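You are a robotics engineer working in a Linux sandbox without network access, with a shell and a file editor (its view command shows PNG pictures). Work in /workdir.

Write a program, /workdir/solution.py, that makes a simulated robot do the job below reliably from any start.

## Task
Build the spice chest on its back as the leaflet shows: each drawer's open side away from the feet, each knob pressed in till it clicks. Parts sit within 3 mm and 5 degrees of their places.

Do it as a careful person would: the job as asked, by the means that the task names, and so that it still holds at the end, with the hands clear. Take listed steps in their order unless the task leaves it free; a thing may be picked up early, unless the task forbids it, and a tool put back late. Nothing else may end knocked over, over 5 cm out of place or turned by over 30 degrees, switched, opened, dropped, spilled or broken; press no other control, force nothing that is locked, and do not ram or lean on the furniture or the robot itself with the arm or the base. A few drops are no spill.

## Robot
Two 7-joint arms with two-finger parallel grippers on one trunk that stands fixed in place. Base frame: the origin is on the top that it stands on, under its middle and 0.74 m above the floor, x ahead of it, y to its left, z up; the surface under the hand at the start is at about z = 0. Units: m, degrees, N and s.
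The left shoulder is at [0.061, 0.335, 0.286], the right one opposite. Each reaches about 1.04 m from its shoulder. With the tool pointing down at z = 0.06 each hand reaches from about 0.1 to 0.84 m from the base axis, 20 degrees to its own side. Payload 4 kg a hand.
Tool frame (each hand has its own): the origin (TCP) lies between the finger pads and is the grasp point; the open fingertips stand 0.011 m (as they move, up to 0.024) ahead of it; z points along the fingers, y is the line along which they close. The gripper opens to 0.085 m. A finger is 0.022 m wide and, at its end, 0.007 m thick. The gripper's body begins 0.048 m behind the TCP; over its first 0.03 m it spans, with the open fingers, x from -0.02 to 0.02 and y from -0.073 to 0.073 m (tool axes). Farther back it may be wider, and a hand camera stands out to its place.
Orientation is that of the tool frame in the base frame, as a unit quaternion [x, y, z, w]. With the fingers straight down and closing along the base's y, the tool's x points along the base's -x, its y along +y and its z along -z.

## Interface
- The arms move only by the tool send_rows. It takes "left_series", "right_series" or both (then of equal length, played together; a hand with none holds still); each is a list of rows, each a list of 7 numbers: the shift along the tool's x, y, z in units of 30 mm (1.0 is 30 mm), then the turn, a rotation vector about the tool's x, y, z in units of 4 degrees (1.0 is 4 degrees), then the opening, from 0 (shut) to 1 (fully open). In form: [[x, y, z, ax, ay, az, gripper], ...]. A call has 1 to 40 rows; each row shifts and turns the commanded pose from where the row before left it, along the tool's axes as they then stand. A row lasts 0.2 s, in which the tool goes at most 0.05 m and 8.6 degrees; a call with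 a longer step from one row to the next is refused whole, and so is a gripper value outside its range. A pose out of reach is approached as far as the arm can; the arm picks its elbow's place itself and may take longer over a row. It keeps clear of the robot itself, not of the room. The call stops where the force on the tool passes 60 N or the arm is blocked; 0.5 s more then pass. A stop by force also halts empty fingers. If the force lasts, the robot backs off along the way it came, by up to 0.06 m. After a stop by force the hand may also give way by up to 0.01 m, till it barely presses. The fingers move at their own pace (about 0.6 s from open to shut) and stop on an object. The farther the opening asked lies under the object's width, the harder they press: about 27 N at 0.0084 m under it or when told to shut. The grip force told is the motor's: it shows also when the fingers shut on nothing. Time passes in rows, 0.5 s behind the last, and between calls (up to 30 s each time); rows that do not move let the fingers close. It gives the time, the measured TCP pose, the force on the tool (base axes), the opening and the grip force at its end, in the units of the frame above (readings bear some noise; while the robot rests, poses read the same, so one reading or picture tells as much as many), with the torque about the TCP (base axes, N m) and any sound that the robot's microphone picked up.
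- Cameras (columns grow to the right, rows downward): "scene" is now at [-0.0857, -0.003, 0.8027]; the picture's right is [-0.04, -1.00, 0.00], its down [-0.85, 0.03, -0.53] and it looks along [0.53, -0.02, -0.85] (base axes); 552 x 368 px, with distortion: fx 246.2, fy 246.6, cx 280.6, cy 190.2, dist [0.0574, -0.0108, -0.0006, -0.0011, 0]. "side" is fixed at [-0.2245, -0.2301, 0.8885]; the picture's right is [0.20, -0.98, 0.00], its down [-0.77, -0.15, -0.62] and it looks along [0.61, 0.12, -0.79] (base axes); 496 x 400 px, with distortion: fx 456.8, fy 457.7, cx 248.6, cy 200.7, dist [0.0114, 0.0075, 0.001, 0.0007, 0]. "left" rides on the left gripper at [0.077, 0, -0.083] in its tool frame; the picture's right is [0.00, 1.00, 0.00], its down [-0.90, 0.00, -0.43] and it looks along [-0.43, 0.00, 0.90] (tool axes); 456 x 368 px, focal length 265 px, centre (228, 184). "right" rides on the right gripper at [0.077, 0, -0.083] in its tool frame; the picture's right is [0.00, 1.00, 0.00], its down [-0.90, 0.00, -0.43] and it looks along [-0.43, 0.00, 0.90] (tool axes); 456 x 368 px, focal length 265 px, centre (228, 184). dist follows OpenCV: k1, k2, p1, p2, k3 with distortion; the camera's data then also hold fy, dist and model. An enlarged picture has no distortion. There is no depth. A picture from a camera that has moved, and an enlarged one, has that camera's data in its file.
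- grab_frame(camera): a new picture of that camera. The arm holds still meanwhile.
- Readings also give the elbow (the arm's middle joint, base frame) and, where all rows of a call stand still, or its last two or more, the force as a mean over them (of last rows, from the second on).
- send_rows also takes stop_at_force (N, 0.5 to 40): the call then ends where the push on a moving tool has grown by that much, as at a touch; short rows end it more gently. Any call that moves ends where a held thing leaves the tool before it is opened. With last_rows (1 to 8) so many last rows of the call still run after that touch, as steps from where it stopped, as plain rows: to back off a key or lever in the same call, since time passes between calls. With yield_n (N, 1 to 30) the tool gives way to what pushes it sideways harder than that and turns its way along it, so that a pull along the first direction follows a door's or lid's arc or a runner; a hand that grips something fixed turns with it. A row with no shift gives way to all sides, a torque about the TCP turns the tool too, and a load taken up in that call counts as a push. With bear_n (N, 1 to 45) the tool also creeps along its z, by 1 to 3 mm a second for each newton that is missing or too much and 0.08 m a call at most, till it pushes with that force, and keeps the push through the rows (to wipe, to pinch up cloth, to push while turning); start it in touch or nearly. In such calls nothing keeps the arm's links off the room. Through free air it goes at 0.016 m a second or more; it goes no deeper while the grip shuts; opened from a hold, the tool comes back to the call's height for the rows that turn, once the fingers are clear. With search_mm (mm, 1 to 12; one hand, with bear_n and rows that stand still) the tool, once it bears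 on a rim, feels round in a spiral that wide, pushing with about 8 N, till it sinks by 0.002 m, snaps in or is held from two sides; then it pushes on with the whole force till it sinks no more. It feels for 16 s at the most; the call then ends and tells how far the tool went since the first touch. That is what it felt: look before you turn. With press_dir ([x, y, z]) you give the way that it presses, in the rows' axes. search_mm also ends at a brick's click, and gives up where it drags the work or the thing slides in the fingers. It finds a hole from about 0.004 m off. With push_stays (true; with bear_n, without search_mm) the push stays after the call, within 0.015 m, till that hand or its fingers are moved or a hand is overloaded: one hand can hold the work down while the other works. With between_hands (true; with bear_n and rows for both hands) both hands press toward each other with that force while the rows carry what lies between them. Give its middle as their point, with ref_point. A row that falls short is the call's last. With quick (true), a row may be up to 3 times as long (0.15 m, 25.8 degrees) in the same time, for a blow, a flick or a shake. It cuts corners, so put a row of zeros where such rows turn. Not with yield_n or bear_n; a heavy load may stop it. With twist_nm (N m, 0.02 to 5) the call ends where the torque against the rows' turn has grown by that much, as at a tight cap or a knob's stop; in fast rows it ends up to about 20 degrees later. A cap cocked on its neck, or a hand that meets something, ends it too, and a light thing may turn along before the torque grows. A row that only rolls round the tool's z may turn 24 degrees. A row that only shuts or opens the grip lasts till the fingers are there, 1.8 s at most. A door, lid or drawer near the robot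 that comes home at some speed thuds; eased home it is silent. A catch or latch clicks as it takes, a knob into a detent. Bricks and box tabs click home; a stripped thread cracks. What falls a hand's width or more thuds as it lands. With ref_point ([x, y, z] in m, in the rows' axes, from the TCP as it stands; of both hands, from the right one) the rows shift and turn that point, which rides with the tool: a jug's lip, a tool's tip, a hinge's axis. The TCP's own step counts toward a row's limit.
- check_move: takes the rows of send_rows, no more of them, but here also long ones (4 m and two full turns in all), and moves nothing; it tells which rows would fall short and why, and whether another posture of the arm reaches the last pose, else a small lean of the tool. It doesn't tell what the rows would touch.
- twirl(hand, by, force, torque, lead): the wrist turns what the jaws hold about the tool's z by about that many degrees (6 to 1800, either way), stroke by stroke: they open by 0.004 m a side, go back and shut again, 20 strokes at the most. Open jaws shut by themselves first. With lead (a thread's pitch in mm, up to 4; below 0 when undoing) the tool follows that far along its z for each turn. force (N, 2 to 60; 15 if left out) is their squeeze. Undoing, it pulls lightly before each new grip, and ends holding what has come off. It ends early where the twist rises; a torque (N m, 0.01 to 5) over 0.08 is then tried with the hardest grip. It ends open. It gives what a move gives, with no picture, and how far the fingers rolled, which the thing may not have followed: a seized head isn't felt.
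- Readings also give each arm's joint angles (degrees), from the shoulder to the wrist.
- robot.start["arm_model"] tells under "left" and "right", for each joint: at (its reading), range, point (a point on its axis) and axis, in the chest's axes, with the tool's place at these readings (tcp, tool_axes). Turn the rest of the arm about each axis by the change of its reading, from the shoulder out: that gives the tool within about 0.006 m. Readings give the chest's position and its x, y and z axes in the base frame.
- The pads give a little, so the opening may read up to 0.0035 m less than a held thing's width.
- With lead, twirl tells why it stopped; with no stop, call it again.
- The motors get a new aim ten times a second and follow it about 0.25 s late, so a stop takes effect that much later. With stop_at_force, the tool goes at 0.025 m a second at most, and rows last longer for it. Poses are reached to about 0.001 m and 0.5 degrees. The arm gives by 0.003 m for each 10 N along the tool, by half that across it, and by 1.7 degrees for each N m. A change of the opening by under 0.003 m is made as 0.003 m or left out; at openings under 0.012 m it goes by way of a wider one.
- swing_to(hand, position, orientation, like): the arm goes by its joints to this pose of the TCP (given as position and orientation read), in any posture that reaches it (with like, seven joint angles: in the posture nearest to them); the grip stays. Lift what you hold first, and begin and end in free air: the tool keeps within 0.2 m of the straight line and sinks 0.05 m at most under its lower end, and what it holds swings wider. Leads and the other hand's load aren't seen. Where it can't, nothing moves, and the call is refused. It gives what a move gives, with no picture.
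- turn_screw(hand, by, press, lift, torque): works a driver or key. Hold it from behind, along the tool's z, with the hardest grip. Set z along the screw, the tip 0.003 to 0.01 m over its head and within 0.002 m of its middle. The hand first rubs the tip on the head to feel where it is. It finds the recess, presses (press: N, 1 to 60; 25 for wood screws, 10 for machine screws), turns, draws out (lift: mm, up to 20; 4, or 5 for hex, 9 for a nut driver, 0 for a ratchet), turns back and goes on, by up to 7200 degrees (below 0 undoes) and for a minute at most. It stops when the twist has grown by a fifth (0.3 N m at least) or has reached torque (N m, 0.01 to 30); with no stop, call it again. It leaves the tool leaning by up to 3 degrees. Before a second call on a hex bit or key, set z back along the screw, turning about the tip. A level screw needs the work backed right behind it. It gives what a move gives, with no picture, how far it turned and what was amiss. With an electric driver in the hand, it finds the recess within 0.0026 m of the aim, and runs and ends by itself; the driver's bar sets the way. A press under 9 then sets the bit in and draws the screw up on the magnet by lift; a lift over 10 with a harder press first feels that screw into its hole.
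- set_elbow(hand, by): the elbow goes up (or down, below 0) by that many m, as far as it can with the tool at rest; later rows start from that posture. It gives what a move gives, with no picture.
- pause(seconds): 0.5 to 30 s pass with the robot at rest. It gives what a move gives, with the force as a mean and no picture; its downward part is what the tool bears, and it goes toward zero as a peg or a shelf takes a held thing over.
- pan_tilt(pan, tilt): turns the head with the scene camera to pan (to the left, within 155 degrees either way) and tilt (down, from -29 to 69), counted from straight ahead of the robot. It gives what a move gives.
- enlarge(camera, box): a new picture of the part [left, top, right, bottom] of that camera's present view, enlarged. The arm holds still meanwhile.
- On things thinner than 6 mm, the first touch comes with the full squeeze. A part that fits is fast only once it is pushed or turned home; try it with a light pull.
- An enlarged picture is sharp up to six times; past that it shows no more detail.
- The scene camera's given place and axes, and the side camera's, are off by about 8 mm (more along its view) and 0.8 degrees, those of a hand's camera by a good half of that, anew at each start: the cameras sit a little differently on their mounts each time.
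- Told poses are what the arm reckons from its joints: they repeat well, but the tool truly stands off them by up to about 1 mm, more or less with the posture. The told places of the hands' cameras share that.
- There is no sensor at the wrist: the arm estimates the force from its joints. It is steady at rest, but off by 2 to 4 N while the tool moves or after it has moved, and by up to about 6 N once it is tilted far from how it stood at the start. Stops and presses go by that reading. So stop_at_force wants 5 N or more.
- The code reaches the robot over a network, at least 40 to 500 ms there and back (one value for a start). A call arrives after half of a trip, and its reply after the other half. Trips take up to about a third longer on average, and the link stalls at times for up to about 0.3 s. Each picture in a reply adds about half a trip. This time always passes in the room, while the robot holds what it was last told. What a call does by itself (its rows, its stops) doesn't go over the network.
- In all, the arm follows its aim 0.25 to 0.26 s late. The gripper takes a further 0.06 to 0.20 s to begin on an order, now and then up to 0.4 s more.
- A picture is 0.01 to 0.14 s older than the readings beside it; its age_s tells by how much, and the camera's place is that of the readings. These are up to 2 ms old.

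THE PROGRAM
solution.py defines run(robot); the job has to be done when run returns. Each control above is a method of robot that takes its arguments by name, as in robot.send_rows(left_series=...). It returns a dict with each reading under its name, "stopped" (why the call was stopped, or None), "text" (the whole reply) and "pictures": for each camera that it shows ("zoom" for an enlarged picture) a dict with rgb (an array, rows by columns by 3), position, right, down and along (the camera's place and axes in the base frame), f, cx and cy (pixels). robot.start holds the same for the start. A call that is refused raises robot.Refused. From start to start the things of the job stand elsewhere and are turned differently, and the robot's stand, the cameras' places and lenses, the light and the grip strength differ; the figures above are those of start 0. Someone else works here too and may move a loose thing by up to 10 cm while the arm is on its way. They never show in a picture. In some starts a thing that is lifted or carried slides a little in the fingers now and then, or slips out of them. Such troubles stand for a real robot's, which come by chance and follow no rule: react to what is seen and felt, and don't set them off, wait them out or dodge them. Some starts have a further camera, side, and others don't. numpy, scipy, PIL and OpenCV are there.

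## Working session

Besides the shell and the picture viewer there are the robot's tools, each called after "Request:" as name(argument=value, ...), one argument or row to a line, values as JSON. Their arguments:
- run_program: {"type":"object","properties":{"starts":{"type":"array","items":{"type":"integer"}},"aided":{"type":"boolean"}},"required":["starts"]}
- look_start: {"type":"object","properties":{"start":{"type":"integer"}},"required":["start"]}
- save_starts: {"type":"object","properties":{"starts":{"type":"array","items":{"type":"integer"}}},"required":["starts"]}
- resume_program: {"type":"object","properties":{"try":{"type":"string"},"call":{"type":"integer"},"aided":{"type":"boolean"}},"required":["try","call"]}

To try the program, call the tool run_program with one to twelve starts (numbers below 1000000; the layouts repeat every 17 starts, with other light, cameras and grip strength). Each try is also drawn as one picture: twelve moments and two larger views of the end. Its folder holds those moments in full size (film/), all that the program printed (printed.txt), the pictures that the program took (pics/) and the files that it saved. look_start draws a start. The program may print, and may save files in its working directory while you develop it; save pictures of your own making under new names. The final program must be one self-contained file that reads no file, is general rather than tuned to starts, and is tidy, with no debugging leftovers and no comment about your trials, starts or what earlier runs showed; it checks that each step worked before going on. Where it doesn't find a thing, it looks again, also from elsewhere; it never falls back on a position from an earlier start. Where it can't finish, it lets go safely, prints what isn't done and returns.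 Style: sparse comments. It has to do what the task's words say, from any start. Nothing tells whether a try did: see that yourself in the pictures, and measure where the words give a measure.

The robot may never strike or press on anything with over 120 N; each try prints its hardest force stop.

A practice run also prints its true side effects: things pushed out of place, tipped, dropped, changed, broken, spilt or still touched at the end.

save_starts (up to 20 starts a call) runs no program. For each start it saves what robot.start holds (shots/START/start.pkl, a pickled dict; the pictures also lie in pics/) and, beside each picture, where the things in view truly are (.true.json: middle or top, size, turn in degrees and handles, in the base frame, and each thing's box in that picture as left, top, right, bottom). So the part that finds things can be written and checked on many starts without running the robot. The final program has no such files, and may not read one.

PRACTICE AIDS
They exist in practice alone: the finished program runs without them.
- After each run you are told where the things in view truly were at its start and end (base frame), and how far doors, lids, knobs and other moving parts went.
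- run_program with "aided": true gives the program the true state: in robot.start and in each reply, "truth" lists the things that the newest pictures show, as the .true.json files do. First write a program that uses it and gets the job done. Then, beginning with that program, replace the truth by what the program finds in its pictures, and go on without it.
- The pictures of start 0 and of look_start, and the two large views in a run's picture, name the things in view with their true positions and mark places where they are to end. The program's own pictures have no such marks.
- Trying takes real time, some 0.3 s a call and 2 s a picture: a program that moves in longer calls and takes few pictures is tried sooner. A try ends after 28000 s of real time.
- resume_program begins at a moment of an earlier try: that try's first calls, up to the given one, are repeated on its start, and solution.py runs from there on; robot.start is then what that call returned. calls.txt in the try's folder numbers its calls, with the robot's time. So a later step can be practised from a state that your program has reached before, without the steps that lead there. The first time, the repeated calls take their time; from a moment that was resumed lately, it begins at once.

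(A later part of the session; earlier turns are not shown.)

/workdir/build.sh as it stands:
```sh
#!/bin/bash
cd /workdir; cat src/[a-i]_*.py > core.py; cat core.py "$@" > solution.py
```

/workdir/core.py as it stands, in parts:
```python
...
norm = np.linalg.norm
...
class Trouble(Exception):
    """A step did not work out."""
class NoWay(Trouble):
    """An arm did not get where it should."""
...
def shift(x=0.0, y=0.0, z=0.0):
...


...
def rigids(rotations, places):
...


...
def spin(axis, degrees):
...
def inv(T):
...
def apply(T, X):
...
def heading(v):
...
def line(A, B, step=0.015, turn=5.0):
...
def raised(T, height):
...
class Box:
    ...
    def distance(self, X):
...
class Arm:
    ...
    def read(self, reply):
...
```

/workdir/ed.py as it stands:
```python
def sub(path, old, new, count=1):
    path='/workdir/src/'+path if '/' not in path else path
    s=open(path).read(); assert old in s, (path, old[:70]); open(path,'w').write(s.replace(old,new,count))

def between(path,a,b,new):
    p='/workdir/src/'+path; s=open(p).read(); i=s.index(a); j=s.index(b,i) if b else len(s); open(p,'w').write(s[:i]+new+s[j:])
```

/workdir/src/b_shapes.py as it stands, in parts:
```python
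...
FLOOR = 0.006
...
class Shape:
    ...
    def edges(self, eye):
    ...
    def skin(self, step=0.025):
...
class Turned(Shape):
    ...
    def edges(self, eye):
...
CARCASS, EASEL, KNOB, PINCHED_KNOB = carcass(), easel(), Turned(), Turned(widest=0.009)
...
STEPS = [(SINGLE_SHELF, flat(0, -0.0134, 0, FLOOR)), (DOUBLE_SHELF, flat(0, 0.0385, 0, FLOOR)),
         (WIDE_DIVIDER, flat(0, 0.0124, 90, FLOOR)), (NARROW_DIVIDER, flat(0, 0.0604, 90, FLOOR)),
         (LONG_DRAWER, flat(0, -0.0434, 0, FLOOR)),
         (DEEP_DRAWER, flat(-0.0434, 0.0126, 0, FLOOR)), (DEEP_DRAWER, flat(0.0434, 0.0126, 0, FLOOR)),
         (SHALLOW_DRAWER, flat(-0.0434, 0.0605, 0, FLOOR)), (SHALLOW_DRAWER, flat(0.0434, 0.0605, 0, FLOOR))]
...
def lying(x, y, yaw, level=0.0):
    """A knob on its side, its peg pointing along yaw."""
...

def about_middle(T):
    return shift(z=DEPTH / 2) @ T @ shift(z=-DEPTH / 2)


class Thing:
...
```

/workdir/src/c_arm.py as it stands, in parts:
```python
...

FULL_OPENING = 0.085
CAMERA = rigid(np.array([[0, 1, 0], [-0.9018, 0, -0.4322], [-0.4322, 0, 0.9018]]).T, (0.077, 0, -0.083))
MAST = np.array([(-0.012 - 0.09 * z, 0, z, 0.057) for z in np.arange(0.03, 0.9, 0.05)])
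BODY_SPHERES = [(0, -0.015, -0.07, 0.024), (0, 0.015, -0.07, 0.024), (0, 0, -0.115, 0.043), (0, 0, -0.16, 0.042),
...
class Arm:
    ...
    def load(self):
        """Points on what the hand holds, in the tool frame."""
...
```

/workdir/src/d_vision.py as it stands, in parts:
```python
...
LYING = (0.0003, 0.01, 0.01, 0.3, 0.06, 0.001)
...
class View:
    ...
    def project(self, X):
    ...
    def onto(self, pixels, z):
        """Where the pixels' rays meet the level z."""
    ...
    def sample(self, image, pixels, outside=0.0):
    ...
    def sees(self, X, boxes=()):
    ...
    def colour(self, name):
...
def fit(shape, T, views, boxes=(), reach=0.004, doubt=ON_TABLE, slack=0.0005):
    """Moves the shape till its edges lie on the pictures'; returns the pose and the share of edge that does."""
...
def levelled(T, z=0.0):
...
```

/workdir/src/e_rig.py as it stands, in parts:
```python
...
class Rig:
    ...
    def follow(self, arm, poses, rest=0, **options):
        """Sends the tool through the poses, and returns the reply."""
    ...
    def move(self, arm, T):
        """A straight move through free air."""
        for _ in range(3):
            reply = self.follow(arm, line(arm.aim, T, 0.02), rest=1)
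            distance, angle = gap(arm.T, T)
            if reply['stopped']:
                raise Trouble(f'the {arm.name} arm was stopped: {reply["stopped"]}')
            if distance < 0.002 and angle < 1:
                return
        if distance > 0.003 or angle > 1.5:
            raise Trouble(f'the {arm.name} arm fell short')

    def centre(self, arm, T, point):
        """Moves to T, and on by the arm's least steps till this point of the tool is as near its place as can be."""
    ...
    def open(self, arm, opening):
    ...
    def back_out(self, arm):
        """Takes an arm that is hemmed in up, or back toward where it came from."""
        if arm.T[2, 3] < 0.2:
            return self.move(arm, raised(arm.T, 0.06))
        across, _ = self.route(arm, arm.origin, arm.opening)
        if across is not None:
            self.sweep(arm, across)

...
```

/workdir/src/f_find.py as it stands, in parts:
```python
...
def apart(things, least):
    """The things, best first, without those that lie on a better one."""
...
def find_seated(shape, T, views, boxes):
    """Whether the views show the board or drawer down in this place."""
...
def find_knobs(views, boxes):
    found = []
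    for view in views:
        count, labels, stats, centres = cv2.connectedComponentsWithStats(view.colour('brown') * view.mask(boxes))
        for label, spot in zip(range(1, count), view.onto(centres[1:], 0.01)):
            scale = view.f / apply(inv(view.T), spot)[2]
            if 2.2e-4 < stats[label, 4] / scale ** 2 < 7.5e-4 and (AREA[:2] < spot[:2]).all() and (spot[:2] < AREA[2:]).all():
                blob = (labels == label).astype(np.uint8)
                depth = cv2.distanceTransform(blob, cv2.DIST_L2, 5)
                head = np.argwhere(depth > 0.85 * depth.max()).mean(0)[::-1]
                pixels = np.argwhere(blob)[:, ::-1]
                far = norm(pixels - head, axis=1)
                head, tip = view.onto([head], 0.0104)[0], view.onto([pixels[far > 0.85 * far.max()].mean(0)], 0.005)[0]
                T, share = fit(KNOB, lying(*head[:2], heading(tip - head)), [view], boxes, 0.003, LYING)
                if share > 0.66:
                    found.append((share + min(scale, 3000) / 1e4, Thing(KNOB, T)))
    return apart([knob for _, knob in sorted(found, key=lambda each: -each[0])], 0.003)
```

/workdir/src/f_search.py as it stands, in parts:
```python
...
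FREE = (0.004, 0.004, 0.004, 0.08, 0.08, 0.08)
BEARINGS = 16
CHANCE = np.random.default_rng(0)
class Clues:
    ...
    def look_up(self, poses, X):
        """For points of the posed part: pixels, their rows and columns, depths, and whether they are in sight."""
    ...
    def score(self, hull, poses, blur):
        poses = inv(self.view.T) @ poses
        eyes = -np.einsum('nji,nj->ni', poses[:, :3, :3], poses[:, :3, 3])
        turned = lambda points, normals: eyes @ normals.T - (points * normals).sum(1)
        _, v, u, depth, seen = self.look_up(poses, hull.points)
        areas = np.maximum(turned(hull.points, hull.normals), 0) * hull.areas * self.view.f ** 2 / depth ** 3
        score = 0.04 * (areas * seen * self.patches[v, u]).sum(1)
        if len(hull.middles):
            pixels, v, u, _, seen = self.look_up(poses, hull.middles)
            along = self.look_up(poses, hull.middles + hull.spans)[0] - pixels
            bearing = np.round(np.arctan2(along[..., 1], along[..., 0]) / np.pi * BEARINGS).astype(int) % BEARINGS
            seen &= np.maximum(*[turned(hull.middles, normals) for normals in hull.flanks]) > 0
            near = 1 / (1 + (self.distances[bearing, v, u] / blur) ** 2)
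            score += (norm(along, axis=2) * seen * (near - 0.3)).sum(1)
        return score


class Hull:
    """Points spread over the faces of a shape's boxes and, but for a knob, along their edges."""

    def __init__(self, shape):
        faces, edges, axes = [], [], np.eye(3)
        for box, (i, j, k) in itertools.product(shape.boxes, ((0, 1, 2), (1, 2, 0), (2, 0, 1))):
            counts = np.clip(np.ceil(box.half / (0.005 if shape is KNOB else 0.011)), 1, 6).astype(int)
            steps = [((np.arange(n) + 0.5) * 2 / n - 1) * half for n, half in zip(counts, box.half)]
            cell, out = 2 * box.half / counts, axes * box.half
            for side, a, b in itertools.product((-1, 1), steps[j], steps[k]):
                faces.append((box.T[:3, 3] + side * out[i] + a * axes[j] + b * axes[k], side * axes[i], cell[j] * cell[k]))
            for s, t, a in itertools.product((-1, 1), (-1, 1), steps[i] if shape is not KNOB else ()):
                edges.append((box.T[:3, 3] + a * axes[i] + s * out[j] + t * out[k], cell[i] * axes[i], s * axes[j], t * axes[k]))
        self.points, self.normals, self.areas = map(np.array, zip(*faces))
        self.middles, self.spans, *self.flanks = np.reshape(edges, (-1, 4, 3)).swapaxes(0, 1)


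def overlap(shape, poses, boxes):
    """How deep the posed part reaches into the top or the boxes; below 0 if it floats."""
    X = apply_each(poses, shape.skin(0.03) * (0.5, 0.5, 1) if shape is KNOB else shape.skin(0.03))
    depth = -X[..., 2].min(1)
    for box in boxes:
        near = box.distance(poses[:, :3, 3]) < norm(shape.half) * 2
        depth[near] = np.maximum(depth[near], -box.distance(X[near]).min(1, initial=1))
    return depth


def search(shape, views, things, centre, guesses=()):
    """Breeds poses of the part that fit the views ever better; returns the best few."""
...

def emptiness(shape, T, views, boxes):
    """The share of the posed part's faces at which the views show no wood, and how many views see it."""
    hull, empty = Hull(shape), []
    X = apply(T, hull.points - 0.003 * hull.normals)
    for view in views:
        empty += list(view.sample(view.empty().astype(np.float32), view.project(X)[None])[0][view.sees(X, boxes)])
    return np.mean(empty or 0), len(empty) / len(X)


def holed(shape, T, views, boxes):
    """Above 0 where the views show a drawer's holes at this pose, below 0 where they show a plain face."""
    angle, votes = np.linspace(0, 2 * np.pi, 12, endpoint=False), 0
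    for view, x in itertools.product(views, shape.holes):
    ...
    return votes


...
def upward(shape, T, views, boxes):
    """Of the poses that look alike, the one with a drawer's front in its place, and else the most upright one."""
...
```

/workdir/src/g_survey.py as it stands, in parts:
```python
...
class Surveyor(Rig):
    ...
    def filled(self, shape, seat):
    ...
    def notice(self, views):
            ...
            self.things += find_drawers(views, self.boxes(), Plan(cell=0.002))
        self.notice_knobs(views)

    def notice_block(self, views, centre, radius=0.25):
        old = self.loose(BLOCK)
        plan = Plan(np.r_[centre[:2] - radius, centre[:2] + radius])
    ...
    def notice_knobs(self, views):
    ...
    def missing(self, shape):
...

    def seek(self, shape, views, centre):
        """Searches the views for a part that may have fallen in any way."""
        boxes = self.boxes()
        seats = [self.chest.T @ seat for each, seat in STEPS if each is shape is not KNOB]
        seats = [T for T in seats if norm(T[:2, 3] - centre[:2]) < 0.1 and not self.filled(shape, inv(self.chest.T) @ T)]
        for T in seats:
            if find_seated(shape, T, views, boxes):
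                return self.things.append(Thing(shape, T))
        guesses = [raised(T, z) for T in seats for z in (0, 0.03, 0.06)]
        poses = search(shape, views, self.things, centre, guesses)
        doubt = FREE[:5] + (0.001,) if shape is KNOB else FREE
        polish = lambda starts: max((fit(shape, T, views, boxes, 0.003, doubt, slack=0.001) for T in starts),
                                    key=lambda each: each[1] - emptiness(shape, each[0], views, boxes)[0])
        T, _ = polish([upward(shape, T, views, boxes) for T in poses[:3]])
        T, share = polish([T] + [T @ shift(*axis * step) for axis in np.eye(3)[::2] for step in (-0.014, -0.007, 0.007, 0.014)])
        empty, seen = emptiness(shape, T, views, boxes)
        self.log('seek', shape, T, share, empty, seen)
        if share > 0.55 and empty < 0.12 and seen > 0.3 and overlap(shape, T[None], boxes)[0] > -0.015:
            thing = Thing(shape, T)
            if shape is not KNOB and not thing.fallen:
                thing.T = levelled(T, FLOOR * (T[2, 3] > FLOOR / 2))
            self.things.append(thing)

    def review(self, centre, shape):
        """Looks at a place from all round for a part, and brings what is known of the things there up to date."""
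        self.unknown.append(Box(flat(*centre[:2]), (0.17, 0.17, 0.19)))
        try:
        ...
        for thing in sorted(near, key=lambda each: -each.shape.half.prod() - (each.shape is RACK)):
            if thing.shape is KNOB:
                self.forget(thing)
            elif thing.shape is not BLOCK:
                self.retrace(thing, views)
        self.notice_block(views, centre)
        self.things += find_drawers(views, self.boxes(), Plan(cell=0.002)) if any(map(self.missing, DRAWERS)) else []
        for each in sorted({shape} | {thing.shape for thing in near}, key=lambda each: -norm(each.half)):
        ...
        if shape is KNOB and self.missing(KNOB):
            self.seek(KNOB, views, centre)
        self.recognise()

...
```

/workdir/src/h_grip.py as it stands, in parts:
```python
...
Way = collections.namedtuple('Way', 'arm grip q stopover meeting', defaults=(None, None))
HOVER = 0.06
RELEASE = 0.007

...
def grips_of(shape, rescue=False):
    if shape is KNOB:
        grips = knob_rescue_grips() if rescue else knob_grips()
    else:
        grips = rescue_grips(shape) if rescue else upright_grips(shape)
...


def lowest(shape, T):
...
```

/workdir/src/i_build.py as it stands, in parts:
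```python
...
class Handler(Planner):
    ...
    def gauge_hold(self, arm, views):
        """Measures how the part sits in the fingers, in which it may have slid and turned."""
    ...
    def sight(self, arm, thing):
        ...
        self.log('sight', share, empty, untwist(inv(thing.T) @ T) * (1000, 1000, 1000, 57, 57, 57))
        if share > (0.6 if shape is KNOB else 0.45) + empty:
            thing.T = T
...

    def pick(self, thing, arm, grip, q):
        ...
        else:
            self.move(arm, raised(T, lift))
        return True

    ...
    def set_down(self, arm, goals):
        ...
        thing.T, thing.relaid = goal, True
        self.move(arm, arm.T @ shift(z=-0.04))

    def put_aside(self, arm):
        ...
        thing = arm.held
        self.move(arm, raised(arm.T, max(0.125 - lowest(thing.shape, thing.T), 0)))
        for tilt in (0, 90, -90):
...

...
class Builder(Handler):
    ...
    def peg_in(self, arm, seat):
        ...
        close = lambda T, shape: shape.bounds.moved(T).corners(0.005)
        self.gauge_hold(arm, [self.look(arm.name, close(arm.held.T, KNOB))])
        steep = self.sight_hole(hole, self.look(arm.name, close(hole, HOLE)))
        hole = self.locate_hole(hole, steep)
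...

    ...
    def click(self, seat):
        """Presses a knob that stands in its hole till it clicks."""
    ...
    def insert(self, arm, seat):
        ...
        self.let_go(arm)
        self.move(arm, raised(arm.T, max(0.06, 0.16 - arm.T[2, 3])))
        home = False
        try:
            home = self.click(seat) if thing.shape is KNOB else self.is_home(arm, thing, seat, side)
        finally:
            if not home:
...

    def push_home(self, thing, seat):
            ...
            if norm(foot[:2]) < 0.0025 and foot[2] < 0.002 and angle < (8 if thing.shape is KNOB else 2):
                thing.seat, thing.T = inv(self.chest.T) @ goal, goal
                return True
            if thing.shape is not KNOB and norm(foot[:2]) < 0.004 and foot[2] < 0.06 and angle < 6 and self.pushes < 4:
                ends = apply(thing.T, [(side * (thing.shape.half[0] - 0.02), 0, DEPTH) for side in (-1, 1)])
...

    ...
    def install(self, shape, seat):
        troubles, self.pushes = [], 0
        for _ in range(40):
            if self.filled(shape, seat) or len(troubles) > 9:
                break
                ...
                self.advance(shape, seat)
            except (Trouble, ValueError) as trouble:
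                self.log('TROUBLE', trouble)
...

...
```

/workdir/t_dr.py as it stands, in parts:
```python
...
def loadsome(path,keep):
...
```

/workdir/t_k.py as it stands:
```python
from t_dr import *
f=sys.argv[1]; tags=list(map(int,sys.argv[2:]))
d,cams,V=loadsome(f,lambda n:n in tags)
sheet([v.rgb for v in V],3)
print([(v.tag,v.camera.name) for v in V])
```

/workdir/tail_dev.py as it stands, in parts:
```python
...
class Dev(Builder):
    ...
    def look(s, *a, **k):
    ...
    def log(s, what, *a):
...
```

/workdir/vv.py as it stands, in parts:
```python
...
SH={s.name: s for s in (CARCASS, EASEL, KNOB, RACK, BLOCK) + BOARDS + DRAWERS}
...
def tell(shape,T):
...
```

View /tmp/m.png

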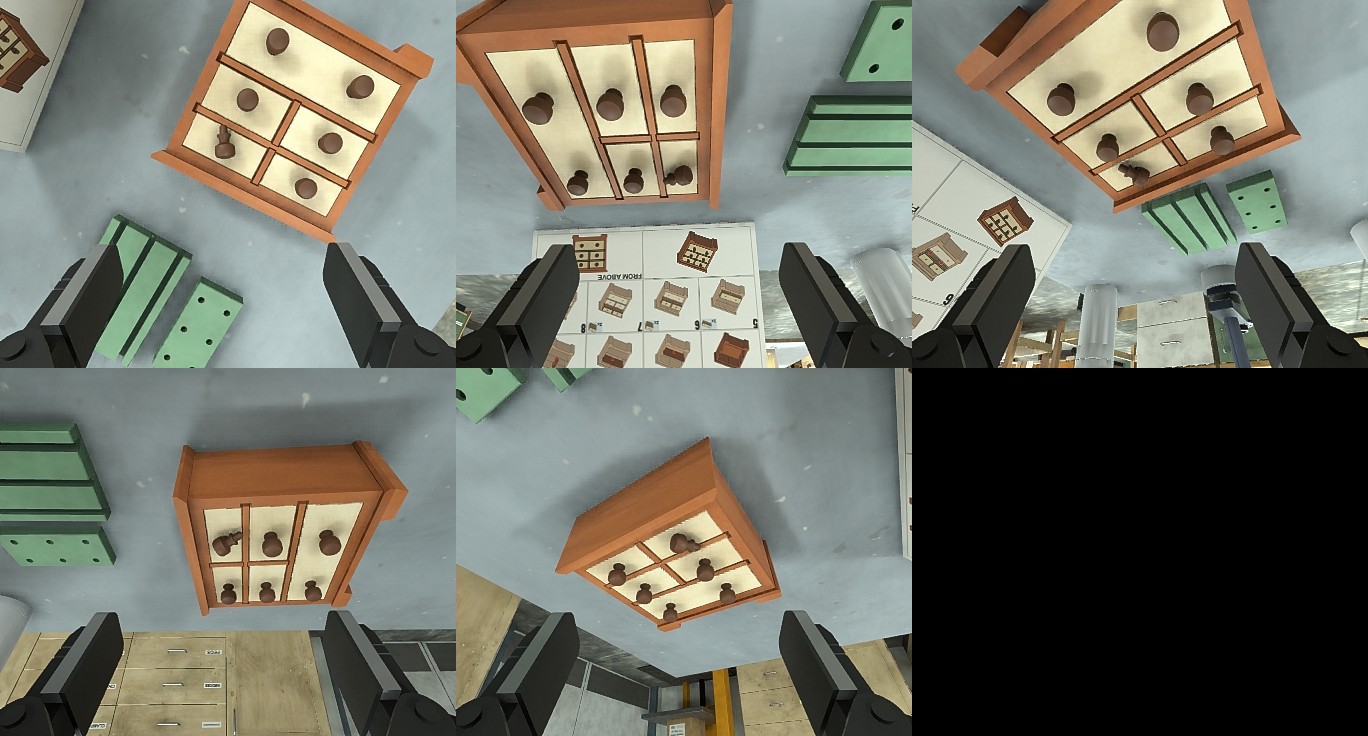

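```bash
cd /workdir && python3 - <<'E'
from ed import *
sub('c_arm.py','FULL_OPENING = 0.085\n','FULL_OPENING = 0.085\nHOVER = 0.06\n')
sub('h_grip.py','HOVER = 0.06\n','')
sub('e_rig.py',"""            raise Trouble(f'the {arm.name} arm fell short')
""","""            raise NoWay(f'the {arm.name} arm fell short')

    def lift(self, arm, by):
        \"\"\"Takes the hand straight up or, where the arm cannot do that, back along its fingers.\"\"\"
        try:
            self.move(arm, raised(arm.aim, by))
        except NoWay:
            self.move(arm, arm.T @ shift(z=-HOVER))
""")
sub('e_rig.py',"return self.move(arm, raised(arm.T, 0.06))","return self.lift(arm, 0.06)")
sub('i_build.py',"self.move(arm, raised(T, lift))","self.lift(arm, lift)")
sub('i_build.py',"self.move(arm, raised(arm.T, max(0.125 - lowest(thing.shape, thing.T), 0)))","self.lift(arm, max(0.125 - lowest(thing.shape, thing.T), 0))")
sub('i_build.py',"""        self.move(arm, arm.T @ shift(z=-0.04))
""","""        self.follow(arm, line(arm.aim, arm.T @ shift(z=-0.04), 0.02), rest=1)
""")
sub('i_build.py',"self.move(arm, raised(arm.T, max(0.06, 0.16 - arm.T[2, 3])))\n        home = False\n        try:\n","home = False\n        try:\n            self.lift(arm, max(0.06, 0.16 - arm.T[2, 3]))\n")
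# knobs
sub('d_vision.py',"FIXED = ","HEADSTAND = (0.01, 0.01, 0.0003, 0.01, 0.01, 0.001)\nFIXED = ")
between('f_find.py',"                head, tip = view.onto([head]","    return apart([knob","""                (x, y, _), tip = view.onto([head], 0.0104)[0], view.onto([pixels[far > 0.85 * far.max()].mean(0)], 0.005)[0]
                rests = (lying(x, y, heading(tip - (x, y, 0))), LYING), (headstand(*view.onto([head], 0.007)[0, :2]), HEADSTAND)
                T, share = max((fit(KNOB, T, [view], boxes, 0.003, doubt) for T, doubt in rests), key=lambda each: each[1])
                if share > 0.66:
                    found.append((share + min(scale, 3000) / 1e4, Thing(KNOB, T)))
""")
sub('b_shapes.py',"def about_middle(T):","""def headstand(x, y):
    return shift(x, y, 0.007) @ spin('x', 180)


def about_middle(T):""")
sub('f_search.py',"def emptiness(","""def walnut(view, pixels):
    \"\"\"From 0 to 1, how much darker than its surroundings a brown patch of up to so many pixels across is.\"\"\"
    dark = cv2.morphologyEx(np.log(view.image[..., :2].sum(2) + 8), cv2.MORPH_BLACKHAT, np.ones((pixels, pixels)))
    return np.clip(dark / 0.35, 0, 1) * view.colour('brown')


def search_knob(views, boxes, centre):
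    \"\"\"Poses of a knob that may rest on anything: first its head is found, then the way in which its peg points.\"\"\"
    scales = [view.f / norm(view.T[:3, 3] - centre) for view in views]
    patches = [walnut(view, int(0.04 * scale)) for view, scale in zip(views, scales)]
    heads = [cv2.erode(patch, np.ones((int(0.009 * scale),) * 2)) for patch, scale in zip(patches, scales)]
    show = lambda images, X: np.array([view.sample(image, view.project(X)) for view, image in zip(views, images)])

    def votes(images, X):
        seen = np.array([view.sees(X, boxes) for view in views])
        return (show(images, X[None])[:, 0] * seen).sum(0) / (seen.sum(0) + 1)

    steps = np.arange(-0.17, 0.17, 0.003)
    spots = np.stack(np.meshgrid(centre[0] + steps, centre[1] + steps, np.arange(0.008, 0.11, 0.003)), -1).reshape(len(steps), -1, 3)
    spots = spots[show(heads, spots).sum(0) > 1.2]
    spots = spots[np.min([box.distance(spots) for box in boxes], axis=0) > 0.005]
    turns, poses = Rotation.random(400, CHANCE), []
    scores = votes(heads, spots) if len(spots) else np.zeros(1)
    while scores.max() > 0.35 and len(poses) < 6:
        near = norm(spots - spots[scores.argmax()], axis=1) < 0.02
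        head = spots[near & (scores > 0.8 * scores.max())].mean(0)
        stems = sum(votes(patches, head + turns.apply((0, 0, -depth))) for depth in (0.014, 0.018, 0.022))
        poses += list(rigids(turns[np.argsort(-stems)[:3]], [head] * 3))
        scores[near] = 0
    return poses


def emptiness(""")
between('g_survey.py',"    def seek(self","    def review(self",'''    def seek(self, shape, views, centre):
        """Searches the views for a board or drawer that may have fallen in any way."""
        boxes = self.boxes()
        seats = [self.chest.T @ seat for each, seat in STEPS if each is shape and not self.filled(shape, seat)]
        seats = [T for T in seats if norm(T[:2, 3] - centre[:2]) < 0.1]
        for T in seats:
            if find_seated(shape, T, views, boxes):
                return self.things.append(Thing(shape, T))
        poses = search(shape, views, self.things, centre, [raised(T, z) for T in seats for z in (0, 0.03, 0.06)])
        T, _ = polish(shape, [upward(shape, T, views, boxes) for T in poses[:3]], views, boxes)
        steps = [shift(*axis * step) for axis in np.eye(3)[::2] for step in (-0.014, -0.007, 0.007, 0.014)]
        T, share = polish(shape, [T] + [T @ step for step in steps], views, boxes)
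        empty, seen = emptiness(shape, T, views, boxes)
        self.log('seek', shape, T, share, empty, seen)
        if share > 0.55 and empty < 0.12 and seen > 0.3 and overlap(shape, T[None], boxes)[0] > -0.015:
            self.things.append(Thing(shape, T if Thing(shape, T).fallen else levelled(T, FLOOR * (T[2, 3] > FLOOR / 2))))

    def seek_knob(self, views, centre):
        boxes = self.boxes()
        T, share = polish(KNOB, search_knob(views, boxes, centre), views, boxes)
        self.log('seek', KNOB, np.eye(4) if T is None else T, share)
        if share > 0.75:
            self.things.append(Thing(KNOB, T @ spin('z', heading(T[2, :2]))))

''')
sub('g_survey.py',"self.seek(KNOB, views, centre)","self.seek_knob(views, centre)")
sub('f_search.py',"def holed(","""def polish(shape, starts, views, boxes):
    \"\"\"The best of the free fits from these poses, with its share.\"\"\"
    doubt = FREE[:5] + (0.001,) if shape is KNOB else FREE
    return max((fit(shape, T, views, boxes, 0.003, doubt, slack=0.001) for T in starts),
               key=lambda each: each[1] - emptiness(shape, each[0], views, boxes)[0], default=(None, 0.0))


def holed(""")
sub('f_search.py',"""    if shape is KNOB:
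        return T @ spin('z', heading(T[2, :2]))
""","")
sub('f_search.py',"shape.skin(0.03) * (0.5, 0.5, 1) if shape is KNOB else shape.skin(0.03)","shape.skin(0.03)")
sub('f_search.py',"Points spread over the faces of a shape's boxes and, but for a knob, along their edges.","Points spread over the faces of a shape's boxes and along their edges.")
sub('f_search.py',"steps[i] if shape is not KNOB else ()","steps[i]")
between('f_search.py',"        if len(hull.middles):","\n\n\nclass Hull","""        pixels, v, u, _, seen = self.look_up(poses, hull.middles)
        along = self.look_up(poses, hull.middles + hull.spans)[0] - pixels
        bearing = np.round(np.arctan2(along[..., 1], along[..., 0]) / np.pi * BEARINGS).astype(int) % BEARINGS
        seen &= np.maximum(*[turned(hull.middles, normals) for normals in hull.flanks]) > 0
        near = 1 / (1 + (self.distances[bearing, v, u] / blur) ** 2)
        return score + (norm(along, axis=2) * seen * (near - 0.3)).sum(1)""")
E
./build.sh tail_dev.py
cat > t_kn.py <<'E'
from t_dr import *
def state_things(st):
    out=[]
    for n,t in st['things']:
        th=Thing(SH[n],t['T']); th.__dict__.update(t); out.append(th)
    return out
for f in sys.argv[1:]:
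    d=pickle.load(open(f+'/views.pkl','rb'))
    R=[r for r in d.get('reviews',[]) if r[1][1]=='knob']
    if not R: continue
    tags=[v[0] for v in d['views']]
    keep=set()
    for n,a,st in R: keep|=set([t for t in tags if t<=n][-5:])
    d,cams,V=loadsome(f,lambda n:n in keep)
    for n,a,st in R:
        views=[v for v in V if v.tag<=n][-5:]
        things=[t for t in state_things(st) if not(t.shape is KNOB and t.seat is None and norm((t.middle-a[0])[:2])<.15)]
        B=[b for t in things for b in t.boxes()]
        t0=time.time(); K=find_knobs(views,B); t1=time.time()
        P=search_knob(views,B,a[0]); t2=time.time()
        T,share=polish(KNOB,P,views,B)
        print(f[5:],n,a[0].round(2),'find',[tell(KNOB,k.T) for k in K],'| search',len(P),T is not None and tell(KNOB,T),round(share,2),'%.1f %.1f %.1f'%(t1-t0,t2-t1,time.time()-t2),flush=True)
E
OPENBLAS_NUM_THREADS=1 python3 t_kn.py runs/029_start43 runs/029_start42 runs/026_start20; python3 t_k.py runs/028_start39 553
```

```text
029_start43 671 [ 0.4  -0.19  0.14] find [([387.0, -261.0, 8.0], 0, 74), ([195.0, -208.0, 9.0], -175, 80)] | search 3 ([387.0, -261.0, 9.0], -95, 75) 0.88 0.9 0.2 0.9
029_start43 736 [ 0.19 -0.21  0.01] find [([199.0, -200.0, 9.0], 133, 77)] | search 3 ([198.0, -206.0, 16.0], -43, 148) 0.89 0.6 0.2 0.9
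029_start43 767 [ 0.2  -0.2   0.01] find [([198.0, -201.0, 9.0], 134, 77)] | search 3 ([199.0, -206.0, 15.0], -4, 147) 0.99 0.7 0.2 1.0
029_start43 798 [ 0.2  -0.2   0.01] find [([199.0, -201.0, 8.0], 132, 75)] | search 3 ([199.0, -206.0, 15.0], 109, 147) 0.99 0.7 0.2 1.0
029_start43 829 [ 0.2  -0.2   0.01] find [([200.0, -211.0, 9.0], -102, 76)] | search 3 ([199.0, -206.0, 15.0], 157, 147) 0.98 0.8 0.2 0.9
029_start43 908 [0.46 0.1  0.01] find [([465.0, 96.0, 9.0], -153, 78)] | search 6 ([468.0, 104.0, 15.0], -8, 148) 0.8 0.7 0.3 1.6
029_start43 995 [ 0.5  -0.05  0.09] find [] | search 6 ([506.0, -49.0, 93.0], -78, 80) 0.96 0.0 0.3 1.8
029_start43 1065 [0.66 0.43 0.02] find [] | search 0 False 0.0 0.1 0.1 0.0
029_start43 1084 [0.26 0.42 0.02] find [] | search 0 False 0.0 0.1 0.1 0.0
029_start43 1113 [ 0.04 -0.47  0.02] find [] | search 0 False 0.0 0.0 0.1 0.0
029_start43 1132 [0.44 0.49 0.02] find [] | search 0 False 0.0 0.0 0.1 0.0
029_start43 1158 [ 0.5  -0.05  0.09] find [] | search 6 ([506.0, -50.0, 94.0], 114, 80) 0.92 0.0 0.3 1.9
029_start43 1218 [0.66 0.43 0.02] find [] | search 0 False 0.0 0.1 0.2 0.0
029_start43 1238 [0.26 0.42 0.02] find [] | search 0 False 0.0 0.1 0.1 0.0
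029_start43 1267 [ 0.05 -0.47  0.02] find [] | search 0 False 0.0 0.0 0.1 0.0
029_start43 1285 [0.44 0.49 0.02] find [] | search 0 False 0.0 0.0 0.1 0.0
029_start43 1304 [-0.06  0.44  0.02] find [] | search 0 False 0.0 0.3 0.2 0.0
029_start42 525 [0.16 0.   0.01] find [([84.0, -18.0, 8.0], -84, 74), ([165.0, 4.0, 9.0], -168, 79)] | search 6 ([84.0, -18.0, 8.0], -30, 73) 0.88 1.2 0.3 1.8
026_start20 588 [0.44 0.17 0.15] find [([421.0, 174.0, 9.0], 11, 78)] | search 6 ([420.0, 173.0, 8.0], -69, 76) 0.86 0.7 0.2 1.6
026_start20 618 [ 0.22 -0.07  0.05] find [([426.0, -201.0, 8.0], -35, 75)] | search 3 ([229.0, 99.0, 47.0], -109, 64) 0.34 0.4 0.2 0.8
026_start20 694 [ 0.48 -0.1   0.2 ] find [] | search 6 ([341.0, 71.0, 73.0], 56, 31) 0.14 0.0 0.2 1.7
026_start20 712 [0.33 0.04 0.15] find [([121.0, -6.0, 9.0], -8, 77), ([-103.0, 693.0, 8.0], 114, 78)] | search 6 ([205.0, 172.0, 91.0], -118, 71) 0.48 0.7 0.4 1.9
026_start20 806 [0.27 0.23 0.05] find [] | search 6 ([355.0, 249.0, 92.0], -11, 83) 0.39 0.0 0.5 2.0
026_start20 835 [0.45 0.24 0.18] find [([477.0, 207.0, 9.0], 169, 77)] | search 6 ([379.0, 140.0, 42.0], -148, 19) 0.47 0.7 0.3 1.8
[(553, 'left')]
```

View /tmp/m.png

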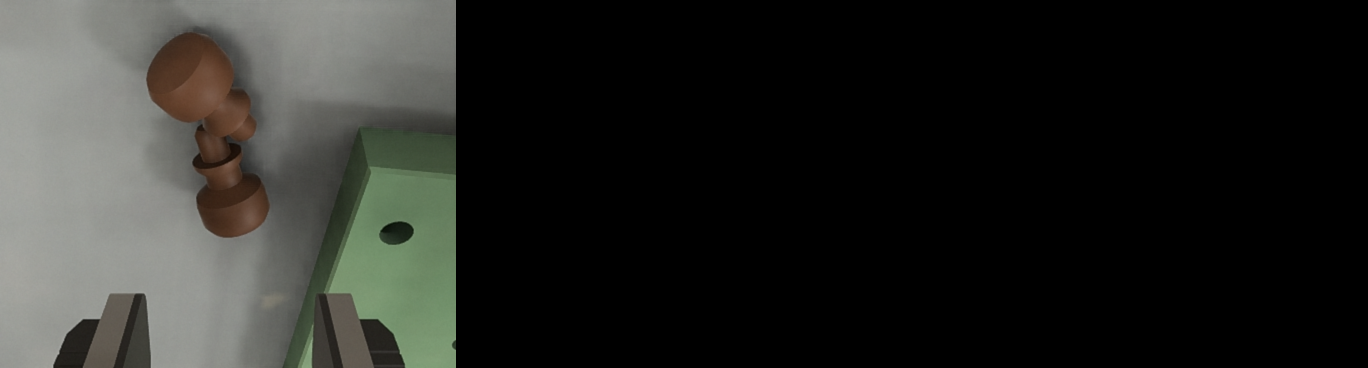

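```bash
cd /workdir && python3 - <<'E'
from ed import *
sub('d_vision.py',"HEADSTAND = (0.01, 0.01, 0.0003, 0.01, 0.01, 0.001)\n","")
sub('b_shapes.py',"""def headstand(x, y):
    return shift(x, y, 0.007) @ spin('x', 180)


""","")
between('f_find.py',"                (x, y, _), tip = view.onto([head]","                if share > 0.66:","""                head, tip = view.onto([head], 0.0104)[0], view.onto([pixels[far > 0.85 * far.max()].mean(0)], 0.005)[0]
                T, share = fit(KNOB, lying(*head[:2], heading(tip - head)), [view], boxes, 0.003, LYING)
""")
between('f_search.py',"def search_knob(","def emptiness(",'''def search_knobs(views, boxes, centre):
    """Yields a few poses for each knob, whatever it rests on: its head is found first, and then its peg."""
    scales = [view.f / norm(view.T[:3, 3] - centre) for view in views]
    patches = [walnut(view, int(0.04 * scale)) for view, scale in zip(views, scales)]
    heads = [cv2.erode(patch, np.ones((int(0.009 * scale),) * 2)) for patch, scale in zip(patches, scales)]
    show = lambda images, X: np.array([view.sample(image, view.project(X)) for view, image in zip(views, images)])

    def votes(images, X):
        seen = np.array([view.sees(X, boxes) for view in views])
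        return (show(images, X[None])[:, 0] * seen).sum(0) / (seen.sum(0) + 1)

    steps, levels = np.arange(-0.18, 0.18, 0.003), np.arange(0.008, 0.11, 0.003)
    spots = np.stack(np.meshgrid(centre[0] + steps, centre[1] + steps, levels), -1).reshape(len(steps), -1, 3)
    spots = spots[show(heads, spots).sum(0) > 1.2]
    spots = spots[np.min([box.distance(spots) for box in boxes], axis=0) > 0.005]
    scores, turns = votes(heads, spots) if len(spots) else np.zeros(1), Rotation.random(400, CHANCE)
    for _ in range(8):
        if scores.max() > 0.35:
            near = norm(spots - spots[scores.argmax()], axis=1) < 0.019
            head = spots[near & (scores > 0.8 * scores.max())].mean(0)
            stems = sum(votes(patches, head + turns.apply((0, 0, -depth))) for depth in (0.014, 0.018, 0.022))
            yield rigids(turns[np.argsort(-stems)[:3]], [head] * 3)
            scores[near] = 0


''')
sub('f_search.py',"emptiness(shape, each[0], views, boxes)[0], default=(None, 0.0))","emptiness(shape, each[0], views, boxes)[0])")
between('g_survey.py',"    def seek_knob(self","    def review(self",'''    def seek_knobs(self, views, centre):
        for poses in search_knobs(views, self.boxes(), centre):
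            if self.missing(KNOB):
                T, share = polish(KNOB, poses, views, self.boxes())
                self.log('seek', KNOB, T, share)
                if share > 0.75:
                    self.things.append(Thing(KNOB, T @ spin('z', heading(T[2, :2]))))
        self.notice_knobs(views)

''')
sub('g_survey.py',"""        self.notice_knobs(views)
        if shape is KNOB and self.missing(KNOB):
            self.seek_knob(views, centre)
""","""        self.seek_knobs(views, centre)
""")
sub('i_build.py',"if share > (0.6 if shape is KNOB else 0.45) + empty:","if share > (max(0.95 - 0.1 * len(thing.failures), 0.6) if shape is KNOB else 0.45 + empty):")
sub('i_build.py',"""        self.gauge_hold(arm, [self.look(arm.name, close(arm.held.T, KNOB))])
""","""        if self.gauge_hold(arm, [self.look(arm.name, close(arm.held.T, KNOB))]) < 0.75:
            raise Trouble('a knob sits askew in the fingers')
""")
sub('i_build.py',"""                thing.seat, thing.T = inv(self.chest.T) @ goal, goal
                return True
""","""                if thing.shape is KNOB:
                    self.heard = ''
                    self.click(seat)
                thing.seat, thing.T = inv(self.chest.T) @ goal, goal
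                return True
""")
sub('i_build.py',"for _ in range(40):\n            if self.filled(shape, seat) or len(troubles) > 9:","for _ in range(50):\n            if self.filled(shape, seat) or len(troubles) > 11:")
E
./build.sh tail_dev.py
python3 - <<'E'
s=open('/workdir/t_kn.py').read()
a=s.index("        P=search_knob(")
s=s[:a]+'''        out=[]
        for P in search_knobs(views,B,a[0]):
            T,share=polish(KNOB,P,views,B); th=Thing(KNOB,T); out.append((tell(KNOB,T)[::2],round(float(share),2),'F'*int(th.fallen)))
            if share>.75: B=B+th.boxes()
        print(f[5:],n,a[0].round(2),'find',[tell(KNOB,k.T)[0] for k in K],'| search',out,'%.1f'%(time.time()-t1),flush=True)
'''
s=s.replace("if r[1][1]=='knob'","")
open('/workdir/t_kn.py','w').write(s)
E
OPENBLAS_NUM_THREADS=1 python3 t_kn.py runs/029_start4[1-3] runs/029_start34 runs/026_start20 | cut -c1-420
```

```text
029_start41 359 [ 0.2  -0.19  0.04] find [] | search [(([348.0, -101.0, 108.0], 167), 0.25, 'F'), (([323.0, -83.0, 70.0], 69), 0.22, 'F'), (([353.0, -107.0, 94.0], 131), 0.31, 'F'), (([322.0, -82.0, 67.0], 117), 0.17, 'F'), (([326.0, -61.0, 63.0], 111), 0.23, 'F'), (([332.0, -55.0, 80.0], 66), 0.2, 'F'), (([362.0, -103.0, 89.0], 115), 0.22, 'F'), (([316.0, -97.0, 69.0], 161), 0.24, 'F')] 9.0
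029_start42 170 [0.28 0.28 0.13] find [[427.0, 244.0, 8.0], [227.0, 311.0, 8.0], [187.0, 299.0, 8.0]] | search [(([426.0, 243.0, 8.0], 75), 0.9, ''), (([227.0, 311.0, 8.0], 75), 0.92, ''), (([187.0, 299.0, 8.0], 76), 0.92, ''), (([283.0, 293.0, 47.0], 9), 0.31, 'F')] 4.6Traceback (most recent call last):
  File "/workdir/t_kn.py", line 21, in <module>
    for P in search_knobs(views,B,a[0]):
             ~~~~~~~~~~~~^^^^^^^^^^^^^^
  File "/workdir/core.py", line 1403, in search_knobs
    scores, turns = votes(heads, spots) if len(spots) else np.zeros(1), Rotation.random(400, CHANCE)
                    ~~~~~^^^^^^^^^^^^^^
  File "/workdir/core.py", line 1396, in votes
    seen = np.array([view.sees(X, boxes) for view in views])
                     ~~~~~~~~~^^^^^^^^^^
  File "/workdir/core.py", line 599, in sees
    seen &= self.sample(self.clear, pixels[None])[0] > apply(inv(self.T), X)[:, 2]
            ~~~~~~~~~~~^^^^^^^^^^^^^^^^^^^^^^^^^^
  File "/workdir/core.py", line 594, in sample
    return cv2.remap(image, pixels[..., 0], pixels[..., 1], cv2.INTER_LINEAR, borderValue=outside)
           ~~~~~~~~~^^^^^^^^^^^^^^^^^^^^^^^^^^^^^^^^^^^^^^^^^^^^^^^^^^^^^^^^^^^^^^^^^^^^^^^^^^^^^^
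cv2.error: OpenCV(4.12.0) /io/opencv/modules/imgproc/src/imgwarp.cpp:1713: error: (-215:Assertion failed) dst.cols < SHRT_MAX && dst.rows < SHRT_MAX && src.cols < SHRT_MAX && src.rows < SHRT_MAX in function 'remap'
```

```bash
cd /workdir && python3 - <<'E'
from ed import *
sub('f_search.py',"""    spots = spots[show(heads, spots).sum(0) > 1.2]
    spots = spots[np.min([box.distance(spots) for box in boxes], axis=0) > 0.005]
    scores, turns = votes(heads, spots) if len(spots) else np.zeros(1), Rotation.random(400, CHANCE)
""","""    spots = spots.reshape(-1, 3)[np.argsort(-show(heads, spots).sum(0), axis=None)[:30000]]
    scores = votes(heads, spots) * (np.min([box.distance(spots) for box in boxes], axis=0) > 0.005)
    turns = Rotation.random(400, CHANCE)
""")
sub('i_build.py',"except (Trouble, ValueError) as trouble","except (Trouble, ValueError, cv2.error) as trouble")
E
./build.sh tail_dev.py
OPENBLAS_NUM_THREADS=1 python3 t_kn.py runs/029_start4[2-3] runs/029_start34 runs/026_start20 | sed -E "s/\(\(\[[-0-9., ]*\], [0-9]+\), 0\.[0-4][0-9]?, 'F'\),? ?/./g" | cut -c1-420
```

```text
029_start42 170 [0.28 0.28 0.13] find [[427.0, 244.0, 8.0], [227.0, 311.0, 8.0], [187.0, 299.0, 8.0]] | search [(([426.0, 243.0, 8.0], 74), 0.89, ''), (([227.0, 311.0, 8.0], 75), 0.93, ''), (([187.0, 299.0, 8.0], 76), 0.93, ''), .] 6.0
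029_start42 296 [ 0.25 -0.07  0.08] find [[157.0, 4.0, 8.0]] | search [........] 11.0
029_start42 321 [ 0.25 -0.05  0.16] find [[157.0, 3.0, 8.0]] | search [........] 11.1
029_start42 525 [0.16 0.   0.01] find [[84.0, -18.0, 8.0], [165.0, 4.0, 9.0]] | search [(([84.0, -18.0, 8.0], 73), 0.88, ''), .....(([165.0, 4.0, 8.0], 75), 0.91, ''), .] 11.1
029_start43 132 [0.26 0.01 0.13] find [[381.0, 45.0, 9.0]] | search [(([387.0, 44.0, 3.0], 19), 0.61, 'F'), ....] 7.0
029_start43 671 [ 0.4  -0.19  0.14] find [[387.0, -261.0, 8.0], [195.0, -208.0, 9.0]] | search [(([387.0, -261.0, 9.0], 75), 0.89, ''), .(([577.0, -129.0, 95.0], 59), 0.5, 'F'), .] 5.9
029_start43 736 [ 0.19 -0.21  0.01] find [[199.0, -200.0, 9.0]] | search [(([198.0, -206.0, 16.0], 150), 0.87, 'F')] 2.5
029_start43 767 [ 0.2  -0.2   0.01] find [[198.0, -201.0, 9.0]] | search [(([199.0, -206.0, 15.0], 147), 0.99, 'F')] 2.5
029_start43 798 [ 0.2  -0.2   0.01] find [[199.0, -201.0, 8.0]] | search [(([199.0, -206.0, 15.0], 147), 0.99, 'F')] 2.5
029_start43 829 [ 0.2  -0.2   0.01] find [[200.0, -211.0, 9.0]] | search [(([199.0, -206.0, 15.0], 147), 0.98, 'F')] 2.6
029_start43 908 [0.46 0.1  0.01] find [[465.0, 96.0, 9.0]] | search [(([468.0, 104.0, 15.0], 148), 0.8, 'F'), (([474.0, 188.0, 30.0], 59), 0.5, 'F'), .(([424.0, 228.0, 102.0], 55), 0.5, 'F'), .(([509.0, 234.0, 108.0], 112), 0.5, 'F'), .(([638.0, -74.0, 89.0], 90), 0.58, 'F')] 11.0
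029_start43 995 [ 0.5  -0.05  0.09] find [] | search [(([506.0, -49.0, 93.0], 80), 0.96, 'F'), ...(([656.0, -34.0, 47.0], 148), 0.62, 'F'), ...] 11.8
029_start43 1065 [0.66 0.43 0.02] find [] | search [] 1.5
029_start43 1084 [0.26 0.42 0.02] find [] | search [] 1.5
029_start43 1113 [ 0.04 -0.47  0.02] find [] | search [] 1.5
029_start43 1132 [0.44 0.49 0.02] find [] | search [] 1.5
029_start43 1158 [ 0.5  -0.05  0.09] find [] | search [(([506.0, -50.0, 94.0], 77), 0.92, 'F'), (([610.0, -184.0, 63.0], 34), 0.55, 'F'), .] 5.2
029_start43 1218 [0.66 0.43 0.02] find [] | search [] 1.4
029_start43 1238 [0.26 0.42 0.02] find [] | search [.] 2.5
029_start43 1267 [ 0.05 -0.47  0.02] find [] | search [] 1.4
029_start43 1285 [0.44 0.49 0.02] find [] | search [] 1.4
029_start43 1304 [-0.06  0.44  0.02] find [] | search [] 1.4
029_start34 313 [ 0.68 -0.03  0.04] find [] | search [........] 10.3
026_start20 588 [0.44 0.17 0.15] find [[421.0, 174.0, 9.0]] | search [.(([420.0, 173.0, 8.0], 75), 0.85, '')] 3.3
026_start20 618 [ 0.22 -0.07  0.05] find [[426.0, -201.0, 8.0]] | search [..] 2.9
026_start20 694 [ 0.48 -0.1   0.2 ] find [] | search [........] 7.1
026_start20 712 [0.33 0.04 0.15] find [[121.0, -6.0, 9.0], [-103.0, 693.0, 8.0]] | search [.(([207.0, 166.0, 89.0], 73), 0.59, 'F'), ....] 6.7
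026_start20 806 [0.27 0.23 0.05] find [] | search [.....(([375.0, 143.0, 32.0], 30), 0.5, 'F'), ..] 8.9
026_start20 835 [0.45 0.24 0.18] find [[477.0, 207.0, 9.0]] | search [..(([477.0, 207.0, 8.0], 75), 0.94, '')] 4.5
```

```bash
cd /workdir && python3 - <<'E'
from ed import *
sub('g_survey.py',"                if share > 0.75:\n                    self.things.append(Thing(KNOB","                if share > 0.72 and emptiness(KNOB, T, views, self.boxes())[1] > 1.5:\n                    self.things.append(Thing(KNOB")
E
./build.sh tail_dev.py; echo "029_start43 14" > dev_resume
```

```text
(no output)
```

Request:
resume_program(
  try="029_start43",
  call=709,
)

```text
start 43: the program ran to its end; ended at 1667 s after 27 calls; force stops 0; side effects: none; picture: runs/031_start43/film.png
truly, at the start (base frame, m): spice chest carcass middle [0.564, -0.091, 0.047], turned 93.0 degrees; single groove shelf middle [0.258, -0.028, 0.046], turned -1.0 degrees; double groove shelf middle [0.259, 0.014, 0.046], turned -1.0 degrees; wide divider middle [0.212, -0.069, 0.046], turned -1.0 degrees; narrow divider middle [0.302, -0.07, 0.046], turned -1.0 degrees; long drawer box middle [0.754, -0.159, 0.04], turned -94.0 degrees; deep drawer box middle [0.409, 0.097, 0.04], turned 177.0 degrees; deep drawer box middle [0.896, -0.094, 0.04], turned -35.0 degrees; shallow drawer box middle [0.747, 0.004, 0.04], turned 132.0 degrees; shallow drawer box middle [0.889, 0.082, 0.04], turned 102.0 degrees; turned walnut knob middle [0.36, -0.146, 0.008], turned -149.0 degrees; turned walnut knob middle [0.386, -0.26, 0.008], turned -53.0 degrees; turned walnut knob middle [0.373, -0.196, 0.008], turned -30.0 degrees; turned walnut knob middle [0.406, -0.238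, 0.008], turned 86.0 degrees; turned walnut knob middle [0.381, 0.046, 0.008], turned 95.0 degrees; turned walnut knob middle [0.607, -0.252, 0.008], turned 121.0 degrees
truly, at the end (base frame, m): spice chest carcass middle [0.564, -0.092, 0.047], turned 93.0 degrees; single groove shelf middle [0.577, -0.092, 0.046], turned 93.0 degrees; double groove shelf middle [0.525, -0.094, 0.046], turned -87.0 degrees; wide divider middle [0.551, -0.093, 0.046], turned 2.0 degrees; narrow divider middle [0.503, -0.095, 0.046], turned 3.0 degrees; long drawer box middle [0.608, -0.09, 0.046], turned 93.0 degrees; deep drawer box middle [0.553, -0.136, 0.046], turned 93.0 degrees; deep drawer box middle [0.548, -0.049, 0.046], turned 93.0 degrees; shallow drawer box middle [0.506, -0.139, 0.046], turned 93.0 degrees; shallow drawer box middle [0.501, -0.052, 0.046], turned 93.0 degrees; turned walnut knob middle [0.548, -0.049, 0.093], turned 78.0 degrees; turned walnut knob middle [0.506, -0.139, 0.093], turned -161.0 degrees; turned walnut knob middle [0.198, -0.206, 0.016], turned -171.0 degrees; turned walnut knob middle [0.553, -0.136, 0.093], turned -27.0 degrees; turned walnut knob middle [0.605, -0.046, 0.093], turned -145.0 degrees; turned walnut knob middle [0.61, -0.133, 0.093], turned 63.0 degrees
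 install
    raise Trouble(f'a {shape.name} is not in its place' + ''.join(f': {last}' for last in troubles[-1:]))
<run_path>.Trouble: a knob is not in its place: no hand can take a knob to its place

clock 1666.7 calls 736 pictures 6 MB 175
```

```bash
cd /workdir && cut -c1-200 runs/031_start43/log.txt; echo "029_start40 14" > dev_resume
```

```text
[709 1595s] step 14
[709 1595s] plan knob left 2.1333 1.0  
[714 1605s] sight 0.4553 0.0 [ -0.16   0.1    1.31 -11.16  -0.7   -1.31]
[714 1605s] TROUBLE a knob is not where it was
[736 1667s] review [ 0.19 -0.21  0.01] knob
[736 1667s] retrace rack 0.8103 True
[736 1667s] block 0.7697 [ 254.64 -145.26    8.88]
[736 1667s] seek knob ([198.0, -206.0, 17.0], -100, 148) 0.9027
[736 1667s] TROUBLE no hand can take a knob to its place
[736 1667s] TROUBLE no hand can take a knob to its place
[736 1667s] TROUBLE no hand can take a knob to its place
[736 1667s] TROUBLE no hand can take a knob to its place
[736 1667s] TROUBLE no hand can take a knob to its place
[736 1667s] TROUBLE no hand can take a knob to its place
[736 1667s] TROUBLE no hand can take a knob to its place
[736 1667s] TROUBLE no hand can take a knob to its place
[736 1667s] TROUBLE no hand can take a knob to its place
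[736 1667s] TROUBLE no hand can take a knob to its place
[736 1667s] TROUBLE no hand can take a knob to its place
Traceback (most recent call last):
  File "solution.py", line 2485, in run
    b.finish(int(step))
    ~~~~~~~~^^^^^^^^^^^
  File "solution.py", line 2430, in finish
    s.log('step', n); s.install(shape, seat)
                      ~~~~~~~~~^^^^^^^^^^^^^
  File "solution.py", line 2387, in install
    raise Trouble(f'a {shape.name} is not in its place' + ''.join(f': {last}' for last in troubles[-1:]))
<run_path>.Trouble: a knob is not in its place: no hand can take a knob to its place
calibration [array([ 0.6 , -2.03, -6.59,  0.1 , -0.35,  0.51]), array([ 1.99, -3.16,  7.83, -0.33,  0.25,  0.34]), array([ 2.94,  3.78,  3.81, -0.41,  0.3 ,  0.32])]
```

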